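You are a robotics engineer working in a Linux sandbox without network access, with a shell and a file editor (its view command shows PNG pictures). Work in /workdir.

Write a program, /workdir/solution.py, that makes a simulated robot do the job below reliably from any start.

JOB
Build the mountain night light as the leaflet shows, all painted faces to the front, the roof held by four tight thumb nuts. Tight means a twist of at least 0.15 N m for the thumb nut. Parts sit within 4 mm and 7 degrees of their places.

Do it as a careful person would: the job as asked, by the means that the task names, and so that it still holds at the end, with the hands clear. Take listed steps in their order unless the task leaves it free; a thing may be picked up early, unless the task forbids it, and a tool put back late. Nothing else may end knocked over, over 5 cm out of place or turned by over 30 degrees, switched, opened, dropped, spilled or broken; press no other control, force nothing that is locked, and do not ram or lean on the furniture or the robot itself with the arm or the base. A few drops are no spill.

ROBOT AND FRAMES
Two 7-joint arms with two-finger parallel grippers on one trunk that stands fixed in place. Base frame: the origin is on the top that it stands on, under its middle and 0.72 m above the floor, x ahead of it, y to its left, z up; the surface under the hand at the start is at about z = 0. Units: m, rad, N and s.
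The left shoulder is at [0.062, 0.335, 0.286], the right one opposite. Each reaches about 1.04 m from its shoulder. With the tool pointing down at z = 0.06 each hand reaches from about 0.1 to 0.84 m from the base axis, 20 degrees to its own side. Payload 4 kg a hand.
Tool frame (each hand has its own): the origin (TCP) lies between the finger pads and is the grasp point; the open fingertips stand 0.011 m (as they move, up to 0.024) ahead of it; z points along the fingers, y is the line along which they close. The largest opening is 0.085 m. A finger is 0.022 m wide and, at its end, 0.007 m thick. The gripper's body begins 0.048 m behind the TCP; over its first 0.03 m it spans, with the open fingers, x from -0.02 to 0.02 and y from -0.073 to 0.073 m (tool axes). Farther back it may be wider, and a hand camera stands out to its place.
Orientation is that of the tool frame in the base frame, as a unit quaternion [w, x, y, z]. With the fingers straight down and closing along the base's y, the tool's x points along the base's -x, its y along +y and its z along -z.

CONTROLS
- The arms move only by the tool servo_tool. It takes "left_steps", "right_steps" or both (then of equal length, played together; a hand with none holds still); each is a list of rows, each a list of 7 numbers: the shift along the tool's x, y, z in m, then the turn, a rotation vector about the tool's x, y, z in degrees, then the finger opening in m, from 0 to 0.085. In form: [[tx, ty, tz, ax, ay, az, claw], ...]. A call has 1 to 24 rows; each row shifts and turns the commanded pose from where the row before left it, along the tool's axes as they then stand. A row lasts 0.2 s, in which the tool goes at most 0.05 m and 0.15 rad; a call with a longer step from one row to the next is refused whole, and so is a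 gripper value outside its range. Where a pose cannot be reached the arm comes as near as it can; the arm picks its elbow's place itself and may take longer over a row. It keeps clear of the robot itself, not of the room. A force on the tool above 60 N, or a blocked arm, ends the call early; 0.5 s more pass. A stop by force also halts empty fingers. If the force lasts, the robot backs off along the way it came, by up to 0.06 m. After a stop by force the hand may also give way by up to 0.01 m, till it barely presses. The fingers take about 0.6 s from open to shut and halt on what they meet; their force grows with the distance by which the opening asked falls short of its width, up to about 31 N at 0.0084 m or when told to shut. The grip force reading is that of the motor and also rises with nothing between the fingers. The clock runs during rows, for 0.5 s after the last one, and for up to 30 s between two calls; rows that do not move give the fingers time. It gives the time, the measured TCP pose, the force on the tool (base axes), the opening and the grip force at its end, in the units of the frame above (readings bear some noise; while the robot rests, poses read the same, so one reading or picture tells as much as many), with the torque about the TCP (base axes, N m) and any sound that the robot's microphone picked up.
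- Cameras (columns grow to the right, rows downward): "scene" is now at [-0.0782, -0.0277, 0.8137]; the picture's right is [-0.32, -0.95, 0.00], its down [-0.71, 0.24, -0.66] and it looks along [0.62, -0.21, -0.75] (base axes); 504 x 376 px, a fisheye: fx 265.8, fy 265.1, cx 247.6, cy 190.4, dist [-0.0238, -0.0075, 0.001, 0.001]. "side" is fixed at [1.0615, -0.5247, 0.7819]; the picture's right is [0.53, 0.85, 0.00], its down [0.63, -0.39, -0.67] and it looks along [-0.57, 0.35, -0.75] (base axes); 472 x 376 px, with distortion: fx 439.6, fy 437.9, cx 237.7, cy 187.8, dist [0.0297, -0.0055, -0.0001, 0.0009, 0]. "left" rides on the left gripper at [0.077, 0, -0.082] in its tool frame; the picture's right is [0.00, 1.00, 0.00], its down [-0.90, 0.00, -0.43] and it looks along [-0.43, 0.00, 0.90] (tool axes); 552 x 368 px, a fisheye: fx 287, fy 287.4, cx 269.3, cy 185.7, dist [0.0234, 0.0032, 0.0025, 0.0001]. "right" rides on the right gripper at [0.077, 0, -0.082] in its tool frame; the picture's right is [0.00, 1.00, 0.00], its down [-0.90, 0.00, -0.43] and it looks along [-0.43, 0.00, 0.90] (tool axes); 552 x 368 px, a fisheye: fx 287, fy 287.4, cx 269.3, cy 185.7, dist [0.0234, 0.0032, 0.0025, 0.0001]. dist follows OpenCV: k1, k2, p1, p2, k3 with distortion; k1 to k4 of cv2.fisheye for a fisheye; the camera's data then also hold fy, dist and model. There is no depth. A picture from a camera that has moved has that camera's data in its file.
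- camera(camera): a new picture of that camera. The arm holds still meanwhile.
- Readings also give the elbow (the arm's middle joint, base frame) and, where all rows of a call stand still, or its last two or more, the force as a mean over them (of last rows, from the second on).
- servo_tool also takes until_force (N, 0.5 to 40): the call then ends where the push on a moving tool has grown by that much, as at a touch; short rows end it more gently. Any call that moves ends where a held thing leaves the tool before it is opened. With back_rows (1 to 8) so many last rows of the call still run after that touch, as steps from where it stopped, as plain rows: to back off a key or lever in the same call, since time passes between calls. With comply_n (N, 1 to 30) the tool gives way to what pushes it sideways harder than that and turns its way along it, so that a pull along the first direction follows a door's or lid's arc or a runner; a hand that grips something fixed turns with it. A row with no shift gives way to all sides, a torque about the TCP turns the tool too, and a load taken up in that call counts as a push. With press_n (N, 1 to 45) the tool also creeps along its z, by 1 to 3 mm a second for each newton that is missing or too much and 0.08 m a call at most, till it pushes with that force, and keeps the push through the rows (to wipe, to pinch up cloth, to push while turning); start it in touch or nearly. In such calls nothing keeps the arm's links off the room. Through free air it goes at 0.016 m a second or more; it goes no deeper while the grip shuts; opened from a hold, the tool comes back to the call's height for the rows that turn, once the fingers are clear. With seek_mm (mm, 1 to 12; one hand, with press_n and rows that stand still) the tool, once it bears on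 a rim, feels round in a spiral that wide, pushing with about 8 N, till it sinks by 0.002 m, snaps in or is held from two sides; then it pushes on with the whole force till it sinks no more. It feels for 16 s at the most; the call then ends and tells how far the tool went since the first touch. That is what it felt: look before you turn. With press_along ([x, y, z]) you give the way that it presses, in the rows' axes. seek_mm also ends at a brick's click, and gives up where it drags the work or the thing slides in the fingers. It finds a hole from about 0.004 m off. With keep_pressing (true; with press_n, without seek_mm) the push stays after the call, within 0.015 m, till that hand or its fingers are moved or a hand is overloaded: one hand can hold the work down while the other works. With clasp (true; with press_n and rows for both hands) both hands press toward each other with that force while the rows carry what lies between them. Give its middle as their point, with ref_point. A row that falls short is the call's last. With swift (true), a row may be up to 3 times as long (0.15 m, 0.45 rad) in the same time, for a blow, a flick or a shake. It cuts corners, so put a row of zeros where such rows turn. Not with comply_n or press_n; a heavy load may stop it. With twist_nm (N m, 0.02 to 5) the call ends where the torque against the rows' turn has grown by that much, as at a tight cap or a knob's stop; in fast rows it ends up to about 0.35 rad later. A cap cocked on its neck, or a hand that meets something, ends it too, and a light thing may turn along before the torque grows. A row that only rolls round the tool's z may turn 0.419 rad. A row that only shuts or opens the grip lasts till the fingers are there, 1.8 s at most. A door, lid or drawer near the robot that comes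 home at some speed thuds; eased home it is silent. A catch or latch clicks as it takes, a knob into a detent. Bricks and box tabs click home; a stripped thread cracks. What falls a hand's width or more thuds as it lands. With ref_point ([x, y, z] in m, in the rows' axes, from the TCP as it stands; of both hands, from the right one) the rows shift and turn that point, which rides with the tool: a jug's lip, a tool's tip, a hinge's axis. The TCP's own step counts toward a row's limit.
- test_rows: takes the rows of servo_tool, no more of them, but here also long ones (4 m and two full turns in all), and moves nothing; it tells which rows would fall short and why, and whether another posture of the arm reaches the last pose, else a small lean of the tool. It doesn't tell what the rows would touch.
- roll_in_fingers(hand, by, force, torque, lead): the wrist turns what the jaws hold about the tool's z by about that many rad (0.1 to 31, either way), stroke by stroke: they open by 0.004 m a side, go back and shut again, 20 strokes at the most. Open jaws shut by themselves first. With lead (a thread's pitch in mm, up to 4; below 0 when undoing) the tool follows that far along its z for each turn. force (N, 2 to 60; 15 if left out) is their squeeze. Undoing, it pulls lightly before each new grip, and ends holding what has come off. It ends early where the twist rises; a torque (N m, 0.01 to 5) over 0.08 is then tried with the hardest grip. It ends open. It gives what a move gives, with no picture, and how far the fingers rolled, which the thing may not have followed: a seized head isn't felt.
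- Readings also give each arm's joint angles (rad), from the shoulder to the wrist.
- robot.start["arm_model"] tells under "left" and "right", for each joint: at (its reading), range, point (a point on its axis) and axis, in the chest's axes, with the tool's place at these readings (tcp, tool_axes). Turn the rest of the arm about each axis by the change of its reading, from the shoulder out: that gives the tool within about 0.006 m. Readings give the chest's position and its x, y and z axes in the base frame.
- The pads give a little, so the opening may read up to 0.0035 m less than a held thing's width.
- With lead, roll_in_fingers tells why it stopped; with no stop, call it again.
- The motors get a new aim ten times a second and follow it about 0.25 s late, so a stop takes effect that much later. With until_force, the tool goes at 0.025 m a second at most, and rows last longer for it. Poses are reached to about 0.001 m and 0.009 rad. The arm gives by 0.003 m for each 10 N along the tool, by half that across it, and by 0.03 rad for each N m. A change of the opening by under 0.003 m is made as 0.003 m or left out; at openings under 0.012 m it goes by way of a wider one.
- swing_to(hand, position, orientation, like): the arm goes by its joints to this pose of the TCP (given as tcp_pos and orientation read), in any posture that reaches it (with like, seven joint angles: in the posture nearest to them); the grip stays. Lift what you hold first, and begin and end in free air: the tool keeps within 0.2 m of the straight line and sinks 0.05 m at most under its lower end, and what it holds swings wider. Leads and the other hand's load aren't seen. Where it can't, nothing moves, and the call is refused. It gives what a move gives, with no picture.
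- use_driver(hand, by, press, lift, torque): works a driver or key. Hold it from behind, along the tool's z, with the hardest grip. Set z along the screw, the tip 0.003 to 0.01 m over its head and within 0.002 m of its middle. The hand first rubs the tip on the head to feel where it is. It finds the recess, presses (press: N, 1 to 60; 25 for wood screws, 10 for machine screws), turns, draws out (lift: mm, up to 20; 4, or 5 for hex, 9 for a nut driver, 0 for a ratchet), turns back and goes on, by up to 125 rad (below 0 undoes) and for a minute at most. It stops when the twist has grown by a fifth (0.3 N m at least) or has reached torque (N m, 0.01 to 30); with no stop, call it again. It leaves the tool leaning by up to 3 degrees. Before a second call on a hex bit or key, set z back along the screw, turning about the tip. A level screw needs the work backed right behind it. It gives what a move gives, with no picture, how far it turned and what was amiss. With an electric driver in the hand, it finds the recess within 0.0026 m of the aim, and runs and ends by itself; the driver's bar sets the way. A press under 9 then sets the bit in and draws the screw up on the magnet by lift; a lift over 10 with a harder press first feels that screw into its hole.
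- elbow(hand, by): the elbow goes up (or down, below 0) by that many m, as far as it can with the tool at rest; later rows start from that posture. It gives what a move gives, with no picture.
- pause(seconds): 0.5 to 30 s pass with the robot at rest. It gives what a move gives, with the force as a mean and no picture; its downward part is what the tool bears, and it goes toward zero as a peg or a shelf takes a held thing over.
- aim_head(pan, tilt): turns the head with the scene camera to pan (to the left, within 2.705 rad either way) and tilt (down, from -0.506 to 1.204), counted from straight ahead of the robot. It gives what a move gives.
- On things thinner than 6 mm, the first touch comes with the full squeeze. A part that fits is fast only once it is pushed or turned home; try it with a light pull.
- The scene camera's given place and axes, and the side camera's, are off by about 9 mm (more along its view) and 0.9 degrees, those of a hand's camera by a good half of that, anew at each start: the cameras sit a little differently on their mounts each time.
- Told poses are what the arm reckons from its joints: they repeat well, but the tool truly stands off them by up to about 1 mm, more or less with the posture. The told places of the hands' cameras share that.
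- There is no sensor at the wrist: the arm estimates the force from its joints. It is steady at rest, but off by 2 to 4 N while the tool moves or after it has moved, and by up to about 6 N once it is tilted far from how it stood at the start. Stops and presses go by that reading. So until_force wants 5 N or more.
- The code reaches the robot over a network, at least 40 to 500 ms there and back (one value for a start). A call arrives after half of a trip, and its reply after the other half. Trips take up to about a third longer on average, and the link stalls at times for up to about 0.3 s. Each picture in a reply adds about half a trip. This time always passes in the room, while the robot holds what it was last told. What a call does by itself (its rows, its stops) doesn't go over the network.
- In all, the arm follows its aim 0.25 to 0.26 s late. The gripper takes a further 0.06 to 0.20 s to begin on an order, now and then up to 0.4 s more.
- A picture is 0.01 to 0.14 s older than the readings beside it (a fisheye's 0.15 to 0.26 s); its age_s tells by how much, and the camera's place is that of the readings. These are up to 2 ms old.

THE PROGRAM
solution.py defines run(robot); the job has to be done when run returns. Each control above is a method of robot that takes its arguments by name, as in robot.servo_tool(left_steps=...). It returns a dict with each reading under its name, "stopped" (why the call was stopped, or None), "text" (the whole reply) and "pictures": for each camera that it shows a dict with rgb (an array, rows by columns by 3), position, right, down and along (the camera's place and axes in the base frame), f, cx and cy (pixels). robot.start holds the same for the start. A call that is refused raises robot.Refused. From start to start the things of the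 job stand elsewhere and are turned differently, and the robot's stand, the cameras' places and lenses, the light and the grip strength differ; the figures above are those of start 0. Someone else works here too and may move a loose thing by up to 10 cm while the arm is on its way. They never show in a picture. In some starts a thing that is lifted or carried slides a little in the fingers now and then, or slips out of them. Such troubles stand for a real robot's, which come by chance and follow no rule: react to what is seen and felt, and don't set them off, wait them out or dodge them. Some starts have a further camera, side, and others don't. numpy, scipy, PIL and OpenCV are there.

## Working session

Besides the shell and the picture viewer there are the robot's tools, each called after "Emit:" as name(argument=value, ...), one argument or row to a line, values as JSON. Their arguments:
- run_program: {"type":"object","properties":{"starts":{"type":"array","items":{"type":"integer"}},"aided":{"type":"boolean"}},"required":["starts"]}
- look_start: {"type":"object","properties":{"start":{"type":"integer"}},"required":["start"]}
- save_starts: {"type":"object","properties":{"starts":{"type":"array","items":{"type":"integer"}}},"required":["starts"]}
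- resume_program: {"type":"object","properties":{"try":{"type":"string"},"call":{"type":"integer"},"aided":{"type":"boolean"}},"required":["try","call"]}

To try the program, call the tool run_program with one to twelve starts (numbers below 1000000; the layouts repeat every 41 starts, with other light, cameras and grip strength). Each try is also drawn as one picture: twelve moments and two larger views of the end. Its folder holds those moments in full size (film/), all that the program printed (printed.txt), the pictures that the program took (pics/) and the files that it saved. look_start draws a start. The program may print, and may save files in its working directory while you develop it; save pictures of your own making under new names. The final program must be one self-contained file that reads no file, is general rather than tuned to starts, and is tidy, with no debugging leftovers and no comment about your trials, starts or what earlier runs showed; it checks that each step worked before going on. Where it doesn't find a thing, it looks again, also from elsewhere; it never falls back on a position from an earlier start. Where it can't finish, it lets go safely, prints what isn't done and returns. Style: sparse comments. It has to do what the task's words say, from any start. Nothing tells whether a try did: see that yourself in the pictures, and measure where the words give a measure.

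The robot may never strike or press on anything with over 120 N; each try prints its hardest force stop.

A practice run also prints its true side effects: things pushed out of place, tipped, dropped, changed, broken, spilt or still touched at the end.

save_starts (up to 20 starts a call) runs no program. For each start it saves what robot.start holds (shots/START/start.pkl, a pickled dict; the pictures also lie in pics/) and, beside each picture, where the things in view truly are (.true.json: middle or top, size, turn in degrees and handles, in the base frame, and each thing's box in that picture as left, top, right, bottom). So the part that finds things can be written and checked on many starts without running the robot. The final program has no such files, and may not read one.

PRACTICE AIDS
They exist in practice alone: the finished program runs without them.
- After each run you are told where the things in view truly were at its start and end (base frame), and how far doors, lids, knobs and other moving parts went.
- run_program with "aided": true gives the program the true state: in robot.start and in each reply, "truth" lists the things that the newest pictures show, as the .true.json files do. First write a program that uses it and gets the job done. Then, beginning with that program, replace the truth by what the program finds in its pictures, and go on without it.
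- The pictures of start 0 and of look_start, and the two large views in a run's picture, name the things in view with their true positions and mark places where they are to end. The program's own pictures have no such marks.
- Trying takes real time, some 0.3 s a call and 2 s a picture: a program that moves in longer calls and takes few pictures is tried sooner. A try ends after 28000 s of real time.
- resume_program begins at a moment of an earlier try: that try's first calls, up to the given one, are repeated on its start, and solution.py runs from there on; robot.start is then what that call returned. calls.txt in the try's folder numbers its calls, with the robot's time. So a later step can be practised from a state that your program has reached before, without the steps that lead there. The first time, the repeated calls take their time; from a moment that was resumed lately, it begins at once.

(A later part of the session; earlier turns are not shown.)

```bash
cd /workdir && cat src/38_hands.py src/dev.py
```

```text
PECKS = [(0, 0), (0, 0), (-0.6, 0), (0.6, 0), (0, 0.6), (0, -0.6), (-0.6, 0.6), (0.6, -0.6), (-0.6, -0.6), (0.6, 0.6),
         (-1.3, 0), (1.3, 0), (0, 1.2), (0, -1.2)]
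HEADROOM = 24.0


def leaning(tool):
    return np.degrees(np.arccos(np.clip(-tool.R[2, 2], -1, 1)))


class Handler(Scene):
    """Takes parts, sets them in and gets back those that fall."""

    def __init__(self, robot):
        super().__init__(robot)
        self.source = None
        self.awkward = False
        self.mishaps = []

    def use(self, arm):
        if arm is self.idle:
            self.arm.park()
            self.arm, self.idle = self.idle, self.arm
            arm.travel(arm.within_reach((self.base.pose * DOWN).at_height(0.36)), 360)

    def effort(self, arm, hold, *poses, avoid=()):
        """How hard it is for an arm to reach a part's poses with some grip and keep clear of what is built."""
        tools, posts = [pose * hold for pose in poses], self.base.pose(self.posts)
        twist = max(abs(arm.turn_to(tool)[1]) for tool in tools)
        room = min(gap(tool, posts).min() for tool in tools)
        crowded = sum((abs(tools[0].inv()(other.p)[:2]) < [27 * MM, 45 * MM]).all() for other in avoid)
        return (max(map(arm.strain, tools)) + 3 * max(0.0, 6 - room) + 100 * (room < 1) + 30 * bool(crowded)
                + max(0.0, twist - 160) / 10)

    def choose(self, holds, *poses, avoid=()):
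        efforts = [self.effort(self.arm, hold, *poses, avoid=avoid) for hold in holds]
        log("  chose", show(holds[np.argmin(efforts)]), min(efforts))
        if min(efforts) > 60:
            raise Trouble("the hand cannot get at it")
        return holds[np.argmin(efforts)]

    def take(self, part, source, hold, seen=None):
        """Grips a part that stands, or leans as it was `seen` to, and lifts it free."""
        arm, start = self.arm, (seen or source) * hold
        clear = part.height + TIP - hold.p[2] / MM + 10
        arm.claw = (part.width + (16 if seen else 10)) * MM
        arm.travel(start.raised(clear + 8))
        arm.raise_elbow()
        arm.move(start.raised(clear))
        if all(arm.feel(source * hold, force, step=5) for force in (9, 12)):
            raise Trouble("the fingers met something")
        arm.grasp(part.width)
        x, _, z = hold.R.T @ ((source.inv() * arm.pose).p - hold.p) / MM
        tilt = rotvec(hold.R.T @ source.R.T @ arm.pose.R)[1]
        arm.part, arm.hold, self.source = part, hold * place(x, 0, z, pitch=np.degrees(tilt)), source
        arm.move(arm.aim.raised(24), step=8)
        self.dev_taken()

    def let_go(self):
        arm = self.arm
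        arm.jaws(min(arm.width + 8, 85))
        arm.move(arm.aim.raised(max(arm.part.height + TIP - arm.hold.p[2] / MM, 10) + 10), step=10)

    def put_down(self, pose):
        arm, tool = self.arm, pose * self.arm.hold
        arm.travel(tool.raised(HEADROOM), self.carrying_height())
        for force in (5, 7):
            if not arm.feel(tool.raised(-12), force) or self.height_over(tool) < 1.5:
                break
        self.let_go()

    def height_over(self, pose):
        return (self.arm.pose.p[2] - pose.p[2]) / MM

    def carrying_height(self):
        return BASE_TOP + ROD_TOP + HEADROOM + max(self.arm.part.hang + self.arm.hold.p[2] / MM, TIP)

    def bring(self, seat, rim):
        """Carries the held part over its seat on the base and gives the tool's pose with the part home."""
        arm, height = self.arm, self.carrying_height()

        def home():
            return self.base.pose * seat * arm.hold

        def look():
            arm.travel(home().at_height(height * MM), height)
            return arm.look()

        if arm.part not in (self.roof, self.nut):
            self.watch_base(look)
        arm.travel(home().at_height(height * MM), height)
        if rim + BASE_TOP + seat.p[2] / MM < ROD_TOP:
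            arm.move(home().raised(rim + HEADROOM), step=20)
            self.refit(self.base, arm.look(), 0.8)
        return home()

    def lower(self, home, rim, rest):
        """Feels the held part past a rim, down to `rest` mm over its seat, and tells whether it got there."""
        arm, threads = self.arm, self.arm.part is self.pillar
        for x, y in PECKS if self.mishaps or threads else PECKS[:6]:
            goal = Pose(home.p + self.base.pose.R @ [x * MM, y * MM, 0], home.R)
            arm.move(goal.at_height(arm.aim.p[2]))
            for force in (5, 8, 10):
                arm.feel(goal.raised(rest - 5), force)
                height = self.height_over(home)
                log("  entry", (x, y), force, (arm.pose.p - home.p) / MM @ self.base.pose.R, arm.force)
                if height < rest + 1.7:
                    return threads or height > rest - 2.5
                if abs(height - rim) < 1.5:
                    break
                arm.move(goal.raised(height + 1))
            arm.move(goal.raised(max(height, rim) + 3), step=4)
            if height > rim + 2 and not threads:
                break
        return False

    def insert(self, seat, rim, rest=0.0):
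        """Sets the held part in, or else makes sure again of how it sits in the fingers."""
        part = self.arm.part
        if self.lower(self.bring(seat, rim), rim, rest):
            return
        if part in self.sheets:
            self.inspect()
        else:
            self.stand_aside()
        raise Trouble("it does not go in")

    def aside(self, part):
        """A part's pose on the mat behind the base."""
        return self.base.pose * place(0, 118, part.top - BASE_TOP)

    def stand_aside(self):
        part = self.arm.part
        part.pose = self.aside(part) if part.outline else self.source
        self.put_down(part.pose)

    def inspect(self):
        """Shows the held sheet to the other hand's camera, to learn how it now sits in the fingers."""
        arm, eye = self.arm, self.idle
        spot = place(*self.base.pose.p[:2] / MM, self.carrying_height(), eye.rest.yaw)
        shown = min(((spot * place(yaw=side) * arm.hold).at_height(spot.p[2]) for side in (90, -90)),
                    key=lambda pose: abs(arm.turn_to(pose)[0]) + 100 * max(0.0, abs(arm.turn_to(pose)[1]) - 165))
        arm.travel(shown, shown.p[2] / MM)
        eye.claw = 85 * MM
        eye.travel(spot * place(220, 0, 90, pitch=40) * DOWN * SIGHT, 400)
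        shots, tools = [], []
        for shift in ((0, 0, 0), (0, 30, 60), (0, -30, 40)):
            arm.move(Pose(shown.p + spot.R @ shift * MM, shown.R))
            shots.append(eye.look())
            arm.read(eye.reply)
            tools.append(arm.pose)
        eye.park()
        self.dev_save(shots, tools)
        arm.hold = fit_in_hand(arm.part, arm.hold, shots, tools)

    def recover(self, part, seats=()):
        """Seeks a part that has gone astray and takes it the right way up."""
        places = [self.base.pose(np.array(spot) * MM) for spot in ((0, -90, 0), (-220, 0, 0), (0, 110, 0), (220, -40, 0))]
        for point in self.mishaps[::-1][:2] + places:
            shots = self.arm.look_closely(point)
            self.dev_save(shots, kind="drop", point=point)
            for seat in seats:
                score, seen = Search(shots, part).standing(seat)
                log("  standing", score, show(seat.inv() * seen))
                if score > 0.28:
                    self.take(part, seat, self.choose(part.holds, seat, seats[-1]), seen)
                    return
            score, pose, relief = self.find_fallen(part, shots, point)
            if score > 0.45:
                self.pick_up(part, pose, relief, seats[-1] if seats else self.aside(part))
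                return
        raise Missing(f"the {part.name} is not in sight")

    def pinch(self, tool, width, margin):
        """Closes the fingers on something whose place is only roughly known, with their tips on what it lies on."""
        arm, opening = self.arm, min(width + margin, 85)
        growth = tip_at(width) - tip_at(opening)
        arm.claw = opening * MM
        arm.travel(arm.within_reach(tool * place(z=-70)))
        arm.raise_elbow()
        arm.move(tool * place(z=-35), step=20)
        for force in (6, 9):
            if not arm.feel(tool * place(z=growth + 2), force, step=2):
                break
        depth = tool.inv()(arm.pose.p)[2] / MM - growth
        log("  pinch", depth, arm.force)
        if depth < -4:
            arm.move(tool * place(z=-50), step=10)
            raise Trouble("the fingers met something")
        arm.move(tool * place(z=depth - 0.3))
        arm.grasp(width, 4)

    def pick_up(self, part, pose, relief, seat):
        """Takes a fallen part by any grip that has room, and passes it from hand to hand if need be."""
        near, far, options = relief.widened(2), relief.widened(7), []
        for hold, width in [(hold, part.width) for hold in part.holds] + part.pinches:
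            tool, direct = pose * hold, hold in part.holds
            if leaning(tool) > 62:
                continue
            points = tool(np.vstack([hand_points(width), hand_points(width + 10)]))
            if near.under(points).min() > -3:
                cost = leaning(tool) / 2 + 20 * (far.under(points).min() < -3) + 30 * (not direct)
                options += [(cost + 3 * arm.strain(tool) + 5 * (direct == (arm is self.idle)), arm, hold, width)
                            for arm in (self.arm, self.idle) if arm.strain(tool) < 10]
        for _, arm, hold, width in sorted(options, key=lambda option: option[0]):
            direct = hold in part.holds and self.effort(arm, hold, seat) < 30
            meeting = None if direct else self.meeting(arm, part, hold, width, seat)
            if direct or meeting:
                break
        else:
            raise Trouble("the hand cannot get at it")
        log("  pick up", len(options), _, arm.side, direct, show(hold), width, show(pose * hold))
        self.use(arm)
        self.pinch(pose * hold, width, 10)
        arm.part, arm.hold, self.source, self.awkward = part, hold, pose, not direct
        arm.move(arm.aim * place(z=-15), arm.within_reach(arm.aim.raised(70)), step=8)
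        if meeting:
            self.hand_over(*meeting)

    def meeting(self, giver, part, pinch, width, seat):
        """A pose in the air and a proper grip with which the other hand can take a pinched part."""
        taker = self.arm if giver is self.idle else self.idle
        points, options = pinch(hand_points(width + 6)), []
        for hold in part.holds:
            give, take = pinch.R[:, 2], hold.R[:, 2]
            R = frames(taker.shoulder - giver.shoulder, (0, 0, -1)) @ frames(give - take, give + take + hold.R[:, 1] / 20).T
            pose = Pose((0.45, 0, 0.38) - R @ (pinch.p + hold.p) / 2, R)
            room, effort = gap(hold, points, hand(part.width + 16)).min(), self.effort(taker, hold, seat)
            if give @ take < 0.4 and room > 2.5 and effort < 40:
                options.append((effort - 3 * min(room, 8), pose, hold))
        return min(options, key=lambda option: option[0])[1:] if options else None

    def hand_over(self, pose, hold):
        giver, taker, part = self.arm, self.idle, self.arm.part
        giver.travel(pose * giver.hold, 380)
        giver.raise_elbow()
        self.arm, self.idle = taker, giver
        try:
            self.pinch(pose * hold * place(z=-2), part.width, 16)
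        except Trouble:
            self.arm, self.idle = giver, taker
            raise
        taker.part, taker.hold, self.awkward = part, hold, False
        giver.jaws(min(giver.width + 6, 85))
        giver.move(giver.aim * place(z=-20), step=5)
        giver.move(giver.aim * place(z=-90))
        giver.park()


# ---- development hooks ----
import pickle, json, time, os, traceback
np.set_printoptions(suppress=True, precision=2, linewidth=170)
def show(p): return np.r_[p.p*1000,Rotation.from_matrix(p.R).as_euler('ZYX',degrees=True)].round(2)
SPY=None
LOGF=None
def log(*a):
    global LOGF
    LOGF=LOGF or open('log.txt','w')
    print(f"[{SPY.n} {SPY.t:.0f}s]" if SPY else "", *[round(float(v),2) if isinstance(v,(float,np.floating)) else v for v in a], file=LOGF, flush=True)
class Spy:
    def __init__(s,robot,n=0):
        s.truths=[]; s.r=robot; s.side='right'; s.n=n; s.t=robot.start['t']; s.start=robot.start; s.Refused=robot.Refused; s.trace=open('trace.txt','w')
    def __getattr__(s,name):
        f=getattr(s.r,name)
        def call(**k):
            r=f(**k); s.n+=1; s.t=r.get('t',s.t)
            if name=='roll_in_fingers': s.last_stop=r.get('stopped')
            o={a:(len(b) if a.endswith('steps') else b) for a,b in k.items()}
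            side='left' if 'left_steps' in k or k.get('hand')=='left' else 'right' if 'right_steps' in k or k.get('hand')=='right' else getattr(s,'side','right')
            s.side=side
            notes=[l for l in r['text'].split('\n') if not l.startswith(('left_','right_','chest','head pan','t:'))]
            print(s.n,s.t,name,o,*[r.get(side+'_'+q) for q in ('tcp_pos','wrist_force','torque','gripper_width','grasp_force','joint angles')],r.get('stopped'),notes if name!='camera' else '',file=s.trace,flush=True)
            if name=='camera': s.truths.append(r.get('truth'))
            if s.t>DEV.get('cap',2300): raise RuntimeError('dev time cap')
            if r.get('truth') and name=='camera': print('    truth',[(t['name'],t['centre'],t['yaw'],t['tilt']) for t in r['truth']],file=s.trace,flush=True)
            return r
        return call
PK=lambda p: p and (p.p,p.R)
UP=lambda p: p and Pose(*p)
def all_things(b): return {t.name:t for t in (b.base,*b.loose,*b.sheets)}
def state_of(b):
    return dict(things={k:(PK(t.pose),[PK(p) for p in t.spots],{q:(PK(s),o.name) for q,(s,o) in t.load.items()}) for k,t in all_things(b).items()},roofed=len(b.posts)>600,posts=b.posts,
        arms=[dict(side=a.side,mount=PK(a.mount),aim=PK(a.aim),claw=a.claw,holding=a.holding,strength=a.strength,hold=PK(a.hold),part=a.part and a.part.name) for a in (b.arm,b.idle)],
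        worker=b.worker and b.worker.side,source=PK(b.source),strokes=b.strokes,mishaps=b.mishaps,n=SPY and SPY.n)
def dump_state(b,name): pickle.dump(state_of(b),open(f'state_{name.replace(" ","_")}.pkl','wb'))
def set_state(b,d):
    T=all_things(b)
    for k,(p,spots,load) in d['things'].items(): T[k].pose,T[k].spots,T[k].load=UP(p),[UP(x) for x in spots],{q:(UP(s),T[o]) for q,(s,o) in load.items()}
    b.base.model=roof_model(ROOF_TOP) if d['roofed'] else base_model(b.base.load); b.posts=d['posts']; b.source=UP(d['source']); b.strokes=d['strokes']; b.mishaps=d['mishaps']
    if b.arm.side!=d['arms'][0]['side']: b.arm,b.idle=b.idle,b.arm
    for a,x in zip((b.arm,b.idle),d['arms']):
        a.mount,a.aim,a.hold,a.claw,a.holding,a.strength,a.part=UP(x['mount']),UP(x['aim']),UP(x['hold']),x['claw'],x['holding'],x['strength'],T.get(x['part'])
        if a.side==d['worker']: b.worker=a
    return d['n']
def load_state(b,path): return set_state(b,pickle.load(open(path,'rb')))
STEP=None
def dev_save(b,shots,tools=None,kind='insp',**more):
    pack=lambda s,t: dict(rgb=s.rgb.astype(np.uint8),told=PK(s.told),eye=PK(s.eye),tool=PK(s.tool),focal=s.focal,centre=s.centre,dist=s.dist,opening=s.opening,carrier=PK(t))
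    pickle.dump(dict(step=STEP,shots=[pack(s,t) for s,t in zip(shots,tools or [None]*99)],truth=SPY.truths[-len(shots):],state=state_of(b),**more),open(f'{kind}_{SPY.n:04d}.pkl','wb'))
def dev_taken(b):
    if DEV.get('inspect') and b.arm.part in b.sheets: b.inspect()
    if STEP in DEV.get('drop',()) and not b.mishaps:
        drop_now(b,np.random.default_rng(int(b.arm.pose.p[0]*1e6))); raise Trouble('dropped on purpose')
def drop_now(b,rng):
    arm=b.arm; rows=arm.rows_to(arm.within_reach(arm.aim.raised(150)),30); k=rng.integers(0,3)
    for r in rows[k:]: r[6]=(b.arm.part.width+6)*MM
    arm.claw=rows[-1][6]; arm.holding=None; arm.send(rows); arm.heed(); log('dropped at row',k)
def bar_probe(b):
    bar, arm = b.bar, b.arm
    x, y, _, _ = SLOTS["light bar"]
    at=lambda dy,z,roll: place(x, y - 7.7+dy, z, roll=-roll) * place(0, 7.5, b.bar.hang)
    b.locate(bar, place(20)); b.take(b.bar, bar.pose, grip(8,-9,8))
    b.bring(at(0,0,16),4.4); H=lambda *a: b.base.pose*at(*a)*b.arm.hold
    def tell(tag):
        arm.look(); e=b.base.pose.inv()*arm.pose*b.arm.hold.inv()*place(0,-7.5,-b.bar.hang)
        log(tag,show(e),arm.force@b.base.pose.R,[(t['name'][:5],(b.base.pose.inv()(t['centre'])/MM).round(1).tolist(),t['tilt']) for t in SPY.truths[-1] if t['name'][:5] in('light','mount','night')])
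    for dy,roll in ((-1.5,16),(0,16),(.7,16),(1.4,16),(2.1,16),(.5,13),(.5,11),(.5,9)):
        arm.move(H(dy,6,roll),step=2,turn=1); tell(('above',dy,roll))
        hit=arm.feel(H(dy,-7,roll),7); tell((hit,))
        arm.move(arm.aim.raised(7),step=2)
    arm.move(H(.5,30,16),step=4); b.set_bar()
def nut_probe(b):
    arm=b.arm; rod=RODS[0]; b.watch_roof(); top=b.base.pose*place(*rod,NUT_TOP)*grip(); shots=[]
    def pic(tag):
        arm.claw=.06; arm.move(top.raised(12)); shots.append(arm.look()); log('pic',len(shots),tag,[(t['centre'],t['yaw']) for t in SPY.truths[-1] if 'base' in t['name']])
    def turn(n,**o):
        T=[]
        for i in range(n): arm.send(arm.rows_round(4,step=2),**o); T.append((arm.twist,wrap(arm.pose.yaw-arm.aim.yaw)/1.5,arm.force[2],b.height_over(top),arm.width))
        log('   ',o,np.mean(T[2:],0),np.array(T).T[:2].round(2).tolist())
    pic('start')
    for opening,press in ((0,20),(0,45),(16,45)):
        arm.jaws(opening); arm.move(top.raised(3),step=4); turn(6)
        arm.feel(arm.aim.raised(-8),5); z=arm.pose.p[2]
        arm.send(arm.rows_still(opening,10),press_n=press,keep_pressing=True); log(arm.reply['text'][-300:].replace('\n',' | '))
        turn(10,press_n=press,keep_pressing=True)
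        arm.send([[0,0,-.004,0,0,0,arm.claw]]*7); log('after lift',(arm.pose.p[2]-z)/MM); arm.heed(1,1); pic((opening,press))
    dev_save(b,shots,kind='nut')
_back=Builder.back_off
def back_off(b): _back(b); dump_state(b,f'{STEP}+{len(b.mishaps)}'); log('== ',f'{STEP}+{len(b.mishaps)}')
Builder.back_off=back_off
Builder.dev_save=dev_save; Builder.dev_taken=dev_taken
def run(robot):
    global SPY,STEP
    t0=time.time(); cfg=DEV
    SPY=Spy(robot); b=Builder(SPY); skip=cfg.get('from')
    if skip: SPY.n=load_state(b,f"/workdir/runs/{cfg['run']}/state_{skip.replace(' ','_')}.pkl")
    kept=b.mishaps if skip and '+' in skip else []; skip=skip and skip.split('+')[0]
    def again(step,*a):
        b.mishaps+=kept; kept.clear(); return step(*a)
    try:
        SPY.side=b.arm.side; STEP=skip
        if cfg.get('alone'): return globals()[cfg['alone']](b)
        for name,*step in b.steps():
            if skip and name!=skip: continue
            skip=None; STEP=name
            if cfg.get('only') and name!=cfg.get('until') and not name.startswith(tuple(cfg['only'])): continue
            if name==cfg.get('until'): dump_state(b,name); log('STOP before',name); break
            dump_state(b,name); log('==',name)
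            if name in cfg.get('swap',{}): step=[lambda: globals()[cfg['swap'][name]](b)]
            b.attempt(again,*step)
            if b.mishaps: print(name,len(b.mishaps),'mishaps;',end=' ')
        else: print('ALL DONE'); b.finish()
    except Trouble as e: log('GAVE UP',e); print('GAVE UP',STEP,e); b.finish()
    except Exception: log(traceback.format_exc()); print(STEP,traceback.format_exc()[-200:])
    log('real',time.time()-t0)
```

```bash
cd /workdir && cat src/20_vision.py src/25_stray.py
```

```text
WARM = (1.0, 0.0, -0.6)
LIGHT = (0.5, 0.4, 0.1)
BLUE = (0.0, 0.2, 0.8)
ANY = None
OPPONENTS = ((0.4, 0.4, 0.2), (1.5, -1.5, 0.0), (0.6, 0.6, -1.2))


def unit(v):
    return v / np.maximum(np.linalg.norm(v, axis=-1, keepdims=True), 1e-12)


class Box:
    """Something that hides what lies behind it; its corners are in millimetres."""

    def __init__(self, pose, low, high):
        self.pose, self.low, self.high = pose, np.array(low) * MM, np.array(high) * MM

    def hides(self, eye, points):
        back = self.pose.inv()
        start = back(eye)
        way = back(points) - start
        way[abs(way) < 1e-12] = 1e-12
        a, b = (self.low - start) / way, (self.high - start) / way
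        enter, leave = np.minimum(a, b).max(1), np.maximum(a, b).min(1)
        return (enter < leave) & (enter < 1) & (leave > 0)


class Shot:
    """A picture from a hand camera, whose true place differs from the told one by `mount`."""

    def __init__(self, picture, mount, tool, opening):
        axes = Rotation.from_matrix(np.array([picture["right"], picture["down"], picture["along"]]).T)
        self.told = Pose(picture["position"], axes.as_matrix())
        self.eye = self.told * mount
        self.tool = tool
        self.rgb = np.asarray(picture["rgb"], np.float32)
        self.focal = np.array([picture["f"], picture.get("fy", picture["f"])])
        self.centre = np.array([picture["cx"], picture["cy"]])
        self.dist = np.array(picture.get("dist", np.zeros(4)), float)
        self.opening = opening
        self.channels = {}
        self.blockers = self.fingers()

    def fingers(self):
        half, tip = self.opening / 2, tip_at(self.opening)
        boxes = [Box(self.tool, (-22, -76, -80), (22, 76, -40))]
        for side in (self.tool, self.tool * place(yaw=180)):
            boxes += [Box(side, (-12.5, half - 1, tip - 40), (12.5, half + 15, tip + 1.5)),
                      Box(side, (-21, half - 1, -60), (21, half + 34, tip - 36)),
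                      Box(side, (-15, half + 20, -60), (15, 76, tip - 46))]
        return boxes

    def channel(self, mix):
        if mix not in self.channels:
            self.channels[mix] = self.rgb @ np.array(mix, np.float32)
        return self.channels[mix]

    def project(self, points, eye=None):
        eye = eye or self.eye
        q = (points - eye.p) @ eye.R
        r = np.hypot(q[..., 0], q[..., 1])
        theta = np.arctan2(r, q[..., 2])
        t, k = theta * theta, self.dist
        scale = theta * (1 + t * (k[0] + t * (k[1] + t * (k[2] + t * k[3])))) / np.maximum(r, 1e-12)
        return q[..., :2] * scale[..., None] * self.focal + self.centre

    def sees(self, points, blockers=()):
        uv = self.project(points)
        height, width = self.rgb.shape[:2]
        ok = (uv > 4).all(1) & (uv < [width - 5, height - 5]).all(1)
        for box in [*self.blockers, *blockers]:
            ok &= ~box.hides(self.eye.p, points)
        return ok

    def pixels(self, uv):
        i = np.rint(uv).astype(int).clip(0, np.array(self.rgb.shape[1::-1]) - 1)
        return i[..., 1], i[..., 0]

    def colours(self, points):
        return self.rgb[self.pixels(self.project(points))]

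    def sample(self, mix, uv):
        if mix is ANY:
            return np.stack([self.sample(mix, uv) for mix in OPPONENTS], -1)
        return map_coordinates(self.channel(mix), [uv[..., 1], uv[..., 0]], order=1, mode="nearest")


class Edges:
    """Points on a thing's edges, with the direction along each edge and the one in which `mix` grows."""

    def __init__(self, mix, points, along, up):
        self.mix, self.points, self.along, self.up = mix, points, along, up


def rectangle(mix, x, y, z, length, width, dark=False, spacing=2.0, margin=1.3):
    points, along, up = [], [], []
    for normal, depth, span in (((1, 0), length, width), ((-1, 0), length, width),
                                ((0, 1), width, length), ((0, -1), width, length)):
        n = np.array([*normal, 0.0])
        t = np.array([-n[1], n[0], 0.0])
        count = max(2, int((span - 2 * margin) / spacing))
        for s in np.linspace(margin - span / 2, span / 2 - margin, count):
            points.append(np.array([x, y, z]) + n * depth / 2 + t * s)
            along.append(t)
            up.append(n if dark else -n)
    return Edges(mix, np.array(points) * MM, np.array(along), np.array(up))


def circle(mix, x, y, z, diameter, dark=False, count=24):
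    a = np.arange(count) * 2 * np.pi / count
    n = np.c_[np.cos(a), np.sin(a), 0 * a]
    points = np.array([x, y, z]) + n * diameter / 2
    return Edges(mix, points * MM, np.c_[-n[:, 1], n[:, 0], 0 * a], n if dark else -n)


def lines(mix, corners, z=0.0, spacing=1.5, margin=0.8):
    """Edges from corner to corner; `mix` grows to their right."""
    points, along = [], []
    corners = np.c_[corners, np.full(len(corners), z)]
    for a, b in zip(corners, corners[1:]):
        length = np.linalg.norm(b - a)
        for s in np.linspace(margin, length - margin, max(2, int(length / spacing))):
            points.append(a + (b - a) * s / length)
            along.append((b - a) / length)
    return Edges(mix, np.array(points) * MM, np.array(along), np.cross(along, [0, 0, 1]))


def doubled(x, y):
    """A direction at twice its angle, which makes it equal to its opposite."""
    return np.array([x * x - y * y, 2 * x * y])


class Match:
    """Where the edges of a model were found in one shot."""

    def __init__(self, shot, model, pose, reach, blockers=(), contrast=9.0):
        self.shot = shot
        parts = []
        for index, edges in enumerate(model):
            world = pose(edges.points)
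            seen = shot.sees(world, blockers)
            if not seen.any():
                continue
            world = world[seen]
            uv = shot.project(world)
            along = unit(shot.project(world + edges.along[seen] @ pose.R.T * 1e-4) - uv)
            up = shot.project(world + edges.up[seen] @ pose.R.T * 1e-4) - uv
            normal = np.c_[along[:, 1], -along[:, 0]]
            normal *= np.sign((normal * up).sum(1))[:, None]
            steps = np.arange(-reach - 1.25, reach + 1.3, 0.25)
            line = uv[:, None] + normal[:, None] * steps[None, :, None]
            profile = sum(shot.sample(edges.mix, line + d * along[:, None]) for d in (-0.7, 0.0, 0.7)) / 3
            rise, offsets = profile[:, 6:] - profile[:, :-6], steps[3:-3]
            if edges.mix is ANY:
                rise = np.linalg.norm(rise, axis=-1)
            peak = (rise * np.exp(-0.5 * (offsets / (1.2 * reach)) ** 2)).argmax(1).clip(2, len(offsets) - 3)
            row = np.arange(len(peak))
            for _ in range(2):
                peak = (peak + np.sign(rise[row, peak + 1] - rise[row, peak - 1]).astype(int)
                        * (np.maximum(rise[row, peak + 1], rise[row, peak - 1]) > rise[row, peak])
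                        ).clip(2, len(offsets) - 3)
            a, b, c = rise[row, peak - 2], rise[row, peak], rise[row, peak + 2]
            offset = offsets[peak] + 0.5 * np.clip(0.5 * (a - c) / np.minimum(a - 2 * b + c, -1e-6), -1, 1)
            found = (b > contrast) & (abs(offset) < reach - 0.1)
            parts.append((edges.points[seen], uv + normal * offset[:, None], normal, found, np.full(len(uv), index)))
        if not parts:
            parts = [(np.zeros((0, 3)), np.zeros((0, 2)), np.zeros((0, 2)), np.zeros(0, bool), np.zeros(0, int))]
        points, uv, normal, found, group = (np.concatenate(column) for column in zip(*parts))
        self.expected = np.bincount(group, minlength=len(model))
        self.points, self.uv, self.normal, self.group = points[found], uv[found], normal[found], group[found]

    def errors(self, pose, eye=None):
        return ((self.shot.project(pose(self.points), eye) - self.uv) * self.normal).sum(1)


class Fit:
    """The pose that lays a model on its edges. `freedom` is the doubt about each of nudge()'s six numbers."""

    def __init__(self, shots, model, guess, freedom, blockers=(), reaches=(4, 2.5, 1.8), contrast=9.0):
        free = np.flatnonzero(freedom)
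        doubt = np.array(freedom, float)[free]
        x = np.zeros(len(free) + len(model))

        def pose_of(x):
            v = np.zeros(6)
            v[free] = x[:len(free)]
            return guess * nudge(v)

        def errors(x):
            pose = pose_of(x)
            return np.concatenate([m.errors(pose) - x[len(free):][m.group] for m in matches])

        for reach in reaches:
            matches = [Match(shot, model, pose_of(x), reach, blockers, contrast) for shot in shots]
            for _ in range(3):
                e = errors(x)
                weight = 1 / (1 + (e / (0.25 * reach)) ** 2) / 0.4 ** 2
                slope = np.array([(errors(x + d) - e) / 0.01 for d in np.eye(len(x))[:len(free)] * 0.01]).T
                groups = np.concatenate([m.group for m in matches])
                J = np.c_[slope.reshape(len(e), len(free)), -np.eye(len(model))[groups]]
                prior = np.r_[doubt, np.full(len(model), 0.15)] ** -2.0
                normal = J.T @ (J * weight[:, None]) + np.diag(prior)
                x = x - np.linalg.solve(normal, J.T @ (weight * e) + prior * x)
        self.pose, self.matches = pose_of(x), matches
        self.good = np.bincount(groups[abs(errors(x)) < 0.8], minlength=len(model))
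        self.expected = sum(m.expected for m in matches)
        self.share = self.good.sum() / max(self.expected.sum(), 1)

    def shows(self, share):
        return self.share > share and self.expected.sum() > 24 and (self.good >= 0.6 * share * self.expected).all()


def candidates(shots, model, around, radius, yaws, count=3, blockers=(), cell=1.5):
    """The best upright poses of a model within `radius` mm of `around`, by the slopes of its level edges."""
    size = max(np.linalg.norm(edges.points[:, :2], axis=1).max() for edges in model) / MM
    border = int(size / cell) + 3
    half = int(radius / cell) + border
    ticks = np.arange(-half, half + 1) * cell * MM
    x, y = np.meshgrid(ticks, ticks)
    layers = {}
    for edges in model:
        layers.setdefault((edges.mix, round(edges.points[0, 2], 4)), []).append(edges)
    slopes = {}
    for mix, z in layers:
        points = around(np.c_[x.ravel(), y.ravel(), np.full(x.size, z)])
        total, seen = np.zeros((2, *x.shape), np.float32), np.zeros(x.shape, np.float32)
        for shot in shots:
            visible = shot.sees(points, blockers).reshape(x.shape)
            flat = cv2.GaussianBlur(shot.sample(mix, shot.project(points).reshape(*x.shape, 2)), (0, 0), 0.7)
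            slope = np.array([cv2.Sobel(flat, cv2.CV_32F, 1, 0), cv2.Sobel(flat, cv2.CV_32F, 0, 1)]) / 8
            if mix is ANY:
                slope = doubled(*slope).sum(-1)
                slope /= np.sqrt(np.hypot(*slope)) + 1e-6
            total += slope / (np.hypot(*slope) + 3.3 * cell) * visible
            seen += visible
        slopes[mix, z] = total / np.maximum(seen, max(1.0, len(shots) / 2))
    scores = []
    for yaw in yaws:
        R = place(yaw=yaw).R
        score = 0
        for key, group in layers.items():
            spot = np.rint(np.concatenate([e.points for e in group]) @ R.T / (cell * MM)).astype(int) + border
            up = np.concatenate([e.up for e in group]) @ R.T
            if key[0] is ANY:
                up = doubled(*up.T[:2]).T
            for axis in (0, 1):
                kernel = np.zeros((2 * border + 1,) * 2, np.float32)
                np.add.at(kernel, (spot[:, 1], spot[:, 0]), up[:, axis])
                score = score + cv2.matchTemplate(slopes[key][axis], kernel, cv2.TM_CCORR)
        scores.append(score / sum(len(edges.points) for edges in model))
    best, which = np.max(scores, 0), np.argmax(scores, 0)
    peaks = np.argwhere(best == maximum_filter(best, size=int(8 / cell) * 2 + 1))
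    peaks = sorted(peaks, key=lambda ij: -best[ij[0], ij[1]])[:count]
    middle = half - border
    return [(best[i, j], around * place((j - middle) * cell, (i - middle) * cell, 0, yaws[which[i, j]]))
            for i, j in peaks]


def calibrate(shots, model, guesses, height):
    """Finds the camera's place on its mount and the model's pose from shots taken with the wrist turned."""
    start = place(*guesses[0].p[:2] / MM, height, guesses[0].yaw)
    doubt = np.r_[6, 6, 6, 0.6, 0.6, 0.6, 50, 50, 0.5, 10, 0.5, np.tile([0.3] * 3 + [0.05] * 3, len(shots))]

    def unpack(x):
        mount = nudge(x[:6])
        eyes = [shot.told * mount * nudge(v) for shot, v in zip(shots, x[11:].reshape(-1, 6))]
        return mount, start * place(*x[6:10]), eyes

    def residuals(x):
        _, pose, eyes = unpack(x)
        return np.concatenate([(m.errors(pose, eye) - x[10]) / 0.4 for m, eye in zip(matches, eyes)] + [x / doubt])

    matches = [Match(shot, model, guess, 2.0) for shot, guess in zip(shots, guesses)]
    x = least_squares(residuals, np.zeros(len(doubt)), x_scale=doubt, max_nfev=6).x
    for _ in range(2):
        _, pose, eyes = unpack(x)
        for shot, eye in zip(shots, eyes):
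            shot.eye = eye
        matches = [Match(shot, model, pose, 1.8) for shot in shots]
        x = least_squares(residuals, x, x_scale=doubt, loss="soft_l1", max_nfev=8).x
    mount, pose, _ = unpack(x)
    for shot in shots:
        shot.eye = shot.told * mount
    return mount, pose, float(np.median(abs(residuals(x)))) * 0.4


def fit_in_hand(sheet, hold, shots, tools):
    """The tool's pose on a held sheet, from pictures that the other hand took with the tool at `tools`."""
    for shot, tool in zip(shots, tools):
        shot.eye, shot.blockers = hold * tool.inv() * shot.eye, []
    finger = hold * place(yaw=180 * (hold.inv()(shots[0].eye.p)[1] < 0)) * place(0, SHEET / 2, TIP, roll=-90)
    guess = candidates(shots, FINGER, finger, 4.5, [0.0], 1, cell=0.5)[0][1]
    seen = Fit(shots, FINGER, guess, (0.4, 0.4, 0, 0, 0, 0), (), (1.8, 1.8), 3.0)
    for shot in shots:
        shot.eye = finger * seen.pose.inv() * shot.eye
        shot.blockers = [Box(hold, (-12.5, -10, -15), (12.5, 10, TIP + 1)), Box(hold, (-20, -30, -90), (20, 30, -15))]
    face = place(y=SHEET / 2 * np.sign(shots[0].eye.p[1]), roll=90)
    guesses = candidates(shots, sheet.outline, face * place(y=-8), 24, np.arange(-16, 17, 1.0), cell=1.0)
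    fit = max((Fit(shots, sheet.outline, guess, (2, 2, 0, 0, 0, 2), (), (2.5, 1.8), 6.0) for _, guess in guesses),
              key=lambda fit: fit.share - 0.004 * sum(apart(face, fit.pose)))
    log("  in hand", show(finger.inv() * seen.pose)[:2], seen.share, show(fit.pose * face.inv())[::2], fit.share, fit.expected.sum())
    return face * fit.pose.inv() * hold if fit.share > 0.45 else hold


FACE = place(roll=90)


def slopes(picture):
    return np.array([cv2.Sobel(picture, cv2.CV_32F, 1, 0), cv2.Sobel(picture, cv2.CV_32F, 0, 1)]) / 8


def likeness(rgb, tint):
    """How alike some colours are to a tint, which is the log of green over red and of blue over green."""
    off = np.diff(np.log(rgb + 10), axis=-1) - tint
    return np.exp(-0.5 * (off ** 2).sum(-1) / (0.08 + 0.2 * np.hypot(*tint)) ** 2)


class Relief:
    """The heights round a place, in millimetres, for each square millimetre."""

    def __init__(self, centre, radius):
        self.corner, self.size = centre[:2] / MM - radius, 2 * radius
        self.cells = np.dstack(np.meshgrid(*[np.arange(self.size) + 0.5] * 2)) + self.corner
        self.heights = np.zeros((self.size, self.size), np.float32)

    def index(self, points):
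        i = (points[..., :2] / MM - self.corner).astype(int).clip(0, self.size - 1)
        return i[..., 1], i[..., 0]

    def add_floor(self, shots, tint, height):
        points = np.dstack([self.cells, np.full_like(self.heights, height)]) * MM
        votes = sum(likeness(shot.colours(points), tint) > 0.5 for shot in shots)
        self.heights = np.maximum(self.heights, height * cv2.medianBlur(np.float32(votes >= 2), 5))

    def add_box(self, box):
        local = (self.cells * MM - box.pose.p[:2]) @ box.pose.R[:2, :2]
        inside = ((local > box.low[:2]) & (local < box.high[:2])).all(-1)
        self.heights[inside] = np.maximum(self.heights[inside], (box.pose.p[2] + box.high[2]) / MM)

    def add_points(self, points):
        np.maximum.at(self.heights, self.index(points), points[:, 2] / MM)

    def widened(self, millimetres):
        wider = copy(self)
        disc = cv2.getStructuringElement(cv2.MORPH_ELLIPSE, (2 * millimetres + 1,) * 2)
        wider.heights = cv2.dilate(self.heights, disc)
        return wider

    def under(self, points):
        """How far some points stand over it."""
        return points[..., 2] / MM - self.heights[self.index(points)]


def edge_cloud(shots, centre, radius):
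    """Points on the edges round a place, at the heights at which the shots agree best."""
    area = Relief(centre, radius)
    coarse = area.cells[2::5, 2::5]
    pictures = [cv2.GaussianBlur(shot.rgb @ np.float32(OPPONENTS).T, (0, 0), 0.6) for shot in shots]
    best, crest = np.zeros_like(area.heights), np.zeros(area.heights.shape, bool)
    for z in np.arange(-6.0, 165.0):
        points = np.dstack([coarse, np.full(coarse.shape[:2], z)]) * MM
        signs = total = 0
        for shot, picture in zip(shots, pictures):
            uv = cv2.resize(np.float32(shot.project(points)), best.shape)
            slope = np.dstack(slopes(cv2.remap(picture, uv, None, cv2.INTER_LINEAR, borderMode=cv2.BORDER_REPLICATE)))
            total = total + slope
            signs = signs + slope / np.sqrt(np.einsum("ijk,ijk->ij", slope, slope) + 36)[..., None]
        accord, strength = (np.sqrt(np.einsum("ijk,ijk->ij", v, v)) / len(shots) for v in (signs, total))
        support = cv2.GaussianBlur(accord ** 4, (0, 0), 1.5)
        better = support > best
        best[better], area.heights[better] = support[better], z
        crest[better] = ((accord > 0.7) & (strength > 0.8 * cv2.dilate(strength, None)))[better]
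    points = np.c_[area.cells[crest], area.heights[crest]] * MM
    return points[KDTree(points).query_ball_point(points, 4 * MM, return_length=True) >= 7]


def frames(x, y):
    z = unit(np.cross(x, y))
    return np.stack([unit(x), np.cross(z, unit(x)), z], -1)


class Search:
    """Seeks a part's flat outline, in any attitude, in several shots. Poses are arrays of places and axes."""

    def __init__(self, shots, part, relief=None):
        self.shots, self.part, self.relief = shots, part, relief
        self.points, self.along, self.inward = (np.concatenate([getattr(edges, name) for edges in part.outline])
                                                for name in ("points", "along", "up"))
        self.tensors = [np.dstack(doubled(*slopes(shot.rgb @ np.float32(OPPONENTS).T)).sum(-1)) for shot in shots]
        self.tints = [np.array([likeness(shot.rgb, tint) for tint in part.tints]) for shot in shots]
        self.random = np.random.default_rng(0)

    def ignore(self, points):
        for shot, tensor in zip(self.shots, self.tensors):
            mask = np.zeros(tensor.shape[:2], np.uint8)
            mask[shot.pixels(shot.project(points))] = 1
            tensor[cv2.dilate(mask, None, iterations=2) > 0] = 0

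    def standing(self, seat):
        """The score and the pose of a sheet that stands, or leans a little, with its tab hidden in a seat."""
        poses = [seat * place(0, 0, -TAB / 2, roll=lean) * place(z=TAB / 2) * FACE for lean in np.arange(-9, 9.1, 0.5)]
        score = self.scores(np.array([pose.p for pose in poses]), np.array([pose.R for pose in poses]), 1.1, 90, 0.0)
        return score.max(), poses[score.argmax()] * FACE.inv()

    def scores(self, p, R, blur, count, lowest=-1.0):
        some = np.linspace(0, len(self.points), count, endpoint=False).astype(int)
        some = some[self.points[some, 1] >= lowest]
        world, along, inward = (v[some] @ R.transpose(0, 2, 1) for v in (self.points, self.along, self.inward))
        world, total, weight = world + p[:, None], 0, 0
        for shot, tensor, tints in zip(self.shots, self.tensors, self.tints):
            field = cv2.GaussianBlur(tensor, (0, 0), blur)
            size = np.linalg.norm(field, axis=-1)
            field /= (0.5 * size + 0.5 * cv2.dilate(size, None) + 30)[..., None]
            facing = (unit(shot.eye.p - p) * R[:, :, 2]).sum(1, keepdims=True)
            near = world + (R[:, :, 2] * np.sign(facing))[:, None] * self.part.rim / 2 * MM
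            uv, ahead, inside = (shot.project(near + shift * MM) for shift in (0, along, 3 * inward))
            length = np.linalg.norm(ahead - uv, axis=-1) + 1e-9
            edge = np.maximum(-(doubled(*(ahead - uv).T).T * field[shot.pixels(uv)]).sum(-1), 0) / length
            tint = tints[(((facing > 0) & (self.points[some, 1] >= 0)).astype(int), *shot.pixels(inside))]
            clear = np.minimum(abs(facing) / 0.3, 1)
            total, weight = total + clear * edge * (0.3 + 0.7 * tint), weight + clear * length + 0.05
        if self.relief:
            total = total * np.clip((self.relief.under(world) - 2 * abs(R[:, 2, 2:])) / 3 + 1.1, -1, 1)
        return total.sum(1) / weight.sum(1)

    def guesses(self, cloud, odds, count):
        """Poses that lay some edge of the outline along some edge of the cloud."""
        random = self.random
        first, second = random.choice(len(cloud), (2, count), p=odds / odds.sum())
        on = random.integers(len(self.points), size=count)
        signs = random.choice([-1, 1], (2, count, 1))
        ways = np.array([np.linalg.svd(cloud[near] - cloud[near].mean(0))[2][0]
                         for near in KDTree(cloud).query_ball_point(cloud, 7 * MM)])[first]
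        planes = unit(np.array([cloud[second] - cloud[first], np.cross(ways, [0, 0, 1]), 0 * ways + [0, 0, 1], 0 * ways]))
        across = np.choose(random.integers(4, size=(count, 1)), planes) + random.normal(0, 0.05, (count, 3))
        own = frames(self.along[on], np.cross([0, 0, 1], self.along[on]))
        R = frames(ways * signs[0], across * signs[1]) @ own.transpose(0, 2, 1)
        upper = self.points[on] + np.sign(R[:, 2]) * [0, 0, self.part.rim / 2 * MM]
        return cloud[first] - np.einsum("nij,nj->ni", R, upper), R

    def best(self, p, R):
        """Breeds better poses from the best of some guesses; gives the winner's score and pose."""
        order = np.argsort(-np.concatenate([self.scores(p[n:n + 5000], R[n:n + 5000], 2.2, 30)
                                            for n in range(0, len(p), 5000)]))
        middle, radius = self.points.mean(0), self.points.std(0).max()
        for keep, stride, blur in ((400, 2.5, 2.2), (300, 2, 2.2), (200, 1.5, 1.6), (150, 1.5, 1.6), (100, 1, 1.1),
                                   (60, 1, 1.1), (40, 0.7, 0.8), (20, 0.5, 0.8), (12, 0.4, 0.8), (8, 0.3, 0.8)):
            brood = min(10000 // keep, 200)
            p, R = (np.repeat(v[order[:keep]], brood, 0) for v in (p, R))
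            noise = self.random.normal(0, stride * MM, (len(p), 6)) * (np.arange(len(p)) % brood > 0)[:, None]
            turned = Rotation.from_rotvec(noise[:, 3:] / radius).as_matrix() @ R
            p, R = p + noise[:, :3] + (R - turned) @ middle, turned
            score = self.scores(p, R, blur, 50).reshape(-1, brood)
            order = (score.argmax(1) + brood * np.arange(len(score)))[np.argsort(-score.max(1))]
        return score.max(), Pose(p[order[0]], R[order[0]]) * FACE.inv()
```

```bash
cd /workdir && cat runs/020_start4/log.txt | cut -c1-330; grep truth runs/020_start4/trace.txt | cut -c1-500 | tail -3; ls runs/020_start4 runs/020_start4/pics | head -30
```

```text
[368 640s]   refit base [-3.33 -4.04 -0.09  1.66] 0.36 261
[371 642s]   refit base [ 0.51 -0.56 -0.22 -1.28] 0.98 261
[374 644s]   refit base [ 0.22 -0.02 -0.14  0.  ] 0.96 260
[377 647s] pic 1 start [([0.482, -0.139, 0.079], -5.0)]
[385 656s]     {} [0.18 0.   1.4  2.29 0.  ] [[0.33, 0.24, 0.15, 0.12, 0.14, 0.3], [0.04, 0.02, -0.17, 0.1, -0.05, 0.12]]
[387 660s] ngles: [0.761, 0.428, 0.194, 1.766, -0.103, 0.955, -1.026] | right_elbow: [0.1911, -0.2129, 0.6681] | right joints allow a turn about the tool's z of: [2.967, -5.236] | chest position: [-0.0, 0.0, 0.2857] | chest axes: [[1.0, 0.0, 0.0003], [0.0, 1.0, 0.0], [-0.0003, 0.0, 1.0]] | head pan, tilt: [0.115, 1.201]
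[397 670s]     {'press_n': 20, 'keep_pressing': True} [ 0.4   0.08 19.97 -0.48  0.  ] [[0.34, 0.34, 0.45, 0.44, 0.44, 0.48, 0.43, 0.35, 0.34, 0.27], [0.0, 0.11, 0.12, 0.08, 0.07, 0.11, 0.04, 0.04, 0.03, 0.16]]
[398 672s] after lift 18.1
[401 675s] pic 2 (0, 20) [([0.482, -0.139, 0.079], -5.0)]
[409 684s]     {} [0.21 0.03 1.97 2.94 0.  ] [[0.15, 0.29, 0.25, 0.26, 0.16, 0.16], [0.07, 0.05, 0.09, 0.06, -0.02, -0.02]]
[411 688s]  [0.763, 0.428, 0.194, 1.768, -0.105, 0.948, -1.03] | right_elbow: [0.1909, -0.2129, 0.6682] | right joints allow a turn about the tool's z of: [2.967, -5.236] | chest position: [-0.0, 0.0, 0.2857] | chest axes: [[1.0, 0.0, 0.0006], [0.0, 1.0, -0.0001], [-0.0006, 0.0001, 1.0]] | head pan, tilt: [0.115, 1.201]
[421 698s]     {'press_n': 45, 'keep_pressing': True} [ 0.42  0.28 44.46 -0.56  0.  ] [[0.37, 0.41, 0.33, 0.33, 0.51, 0.46, 0.52, 0.48, 0.31, 0.44], [0.27, 0.38, 0.29, 0.28, 0.18, 0.14, 0.42, 0.28, 0.34, 0.29]]
[422 700s] after lift 5.2
[425 703s] pic 3 (0, 45) [([0.482, -0.139, 0.079], -5.0)]
[433 712s]     {} [ 0.13  0.01  1.88  3.02 16.3 ] [[0.38, 0.28, 0.15, 0.14, 0.13, 0.11], [0.07, 0.05, -0.06, 0.06, -0.09, 0.15]]
[435 717s] .768, 0.431, 0.197, 1.765, -0.103, 0.949, -1.031] | right_elbow: [0.191, -0.2109, 0.6681] | right joints allow a turn about the tool's z of: [2.967, -5.236] | chest position: [-0.0001, 0.0, 0.2857] | chest axes: [[1.0, 0.0, 0.0006], [0.0, 1.0, -0.0001], [-0.0006, 0.0001, 1.0]] | head pan, tilt: [0.115, 1.201]
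[437 720s] GAVE UP stopped in row 2 (right hand): the held thing left the tool; the commanded pose is now the measured one
[439 725s] real 336.76
    truth [('night light base', [0.482, -0.139, 0.079], -5.0, 0), ('title plate', [0.237, -0.271, 0.022], 3.0, 0), ('tent figure', [0.477, -0.264, 0.029], 3.0, 0), ('pine figure', [0.419, -0.267, 0.035], 3.0, 0), ('cabin figure', [0.537, -0.26, 0.03], 3.0, 0), ('forest panel', [0.234, -0.234, 0.037], 3.0, 0), ('hill panel', [0.232, -0.197, 0.042], 3.0, 0), ('mountain panel', [0.484, -0.118, 0.068], -5.0, 0), ('sky panel', [0.228, -0.123, 0.063], 3.0, 0), ('side screen', [0.226, -0.084, 0.063], 3
    truth [('night light base', [0.482, -0.139, 0.079], -5.0, 0), ('title plate', [0.237, -0.271, 0.022], 3.0, 0), ('tent figure', [0.477, -0.264, 0.029], 3.0, 0), ('pine figure', [0.419, -0.267, 0.035], 3.0, 0), ('cabin figure', [0.537, -0.26, 0.03], 3.0, 0), ('forest panel', [0.235, -0.234, 0.037], 3.0, 0), ('hill panel', [0.232, -0.197, 0.042], 3.0, 0), ('mountain panel', [0.484, -0.118, 0.068], -5.0, 0), ('sky panel', [0.228, -0.123, 0.063], 3.0, 0), ('side screen', [0.226, -0.084, 0.063], 3
    truth [('night light base', [0.482, -0.139, 0.079], -5.0, 0), ('title plate', [0.237, -0.271, 0.022], 3.0, 0), ('tent figure', [0.477, -0.264, 0.029], 3.0, 0), ('pine figure', [0.419, -0.267, 0.035], 3.0, 0), ('cabin figure', [0.537, -0.26, 0.03], 3.0, 0), ('forest panel', [0.235, -0.234, 0.037], 3.0, 0), ('hill panel', [0.233, -0.197, 0.042], 3.0, 0), ('mountain panel', [0.484, -0.117, 0.068], -5.0, 0), ('sky panel', [0.228, -0.123, 0.063], 3.0, 0), ('side screen', [0.226, -0.084, 0.063], 3
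runs/020_start4:
calls.txt
film
film.png
log.txt
pics
printed.txt
solution.py
trace.txt

runs/020_start4/pics:
412_right.json
412_right.png
415_right.json
415_right.png
418_right.json
418_right.png
421_right.json
421_right.png
446_right.json
446_right.png
471_right.json
471_right.png
```

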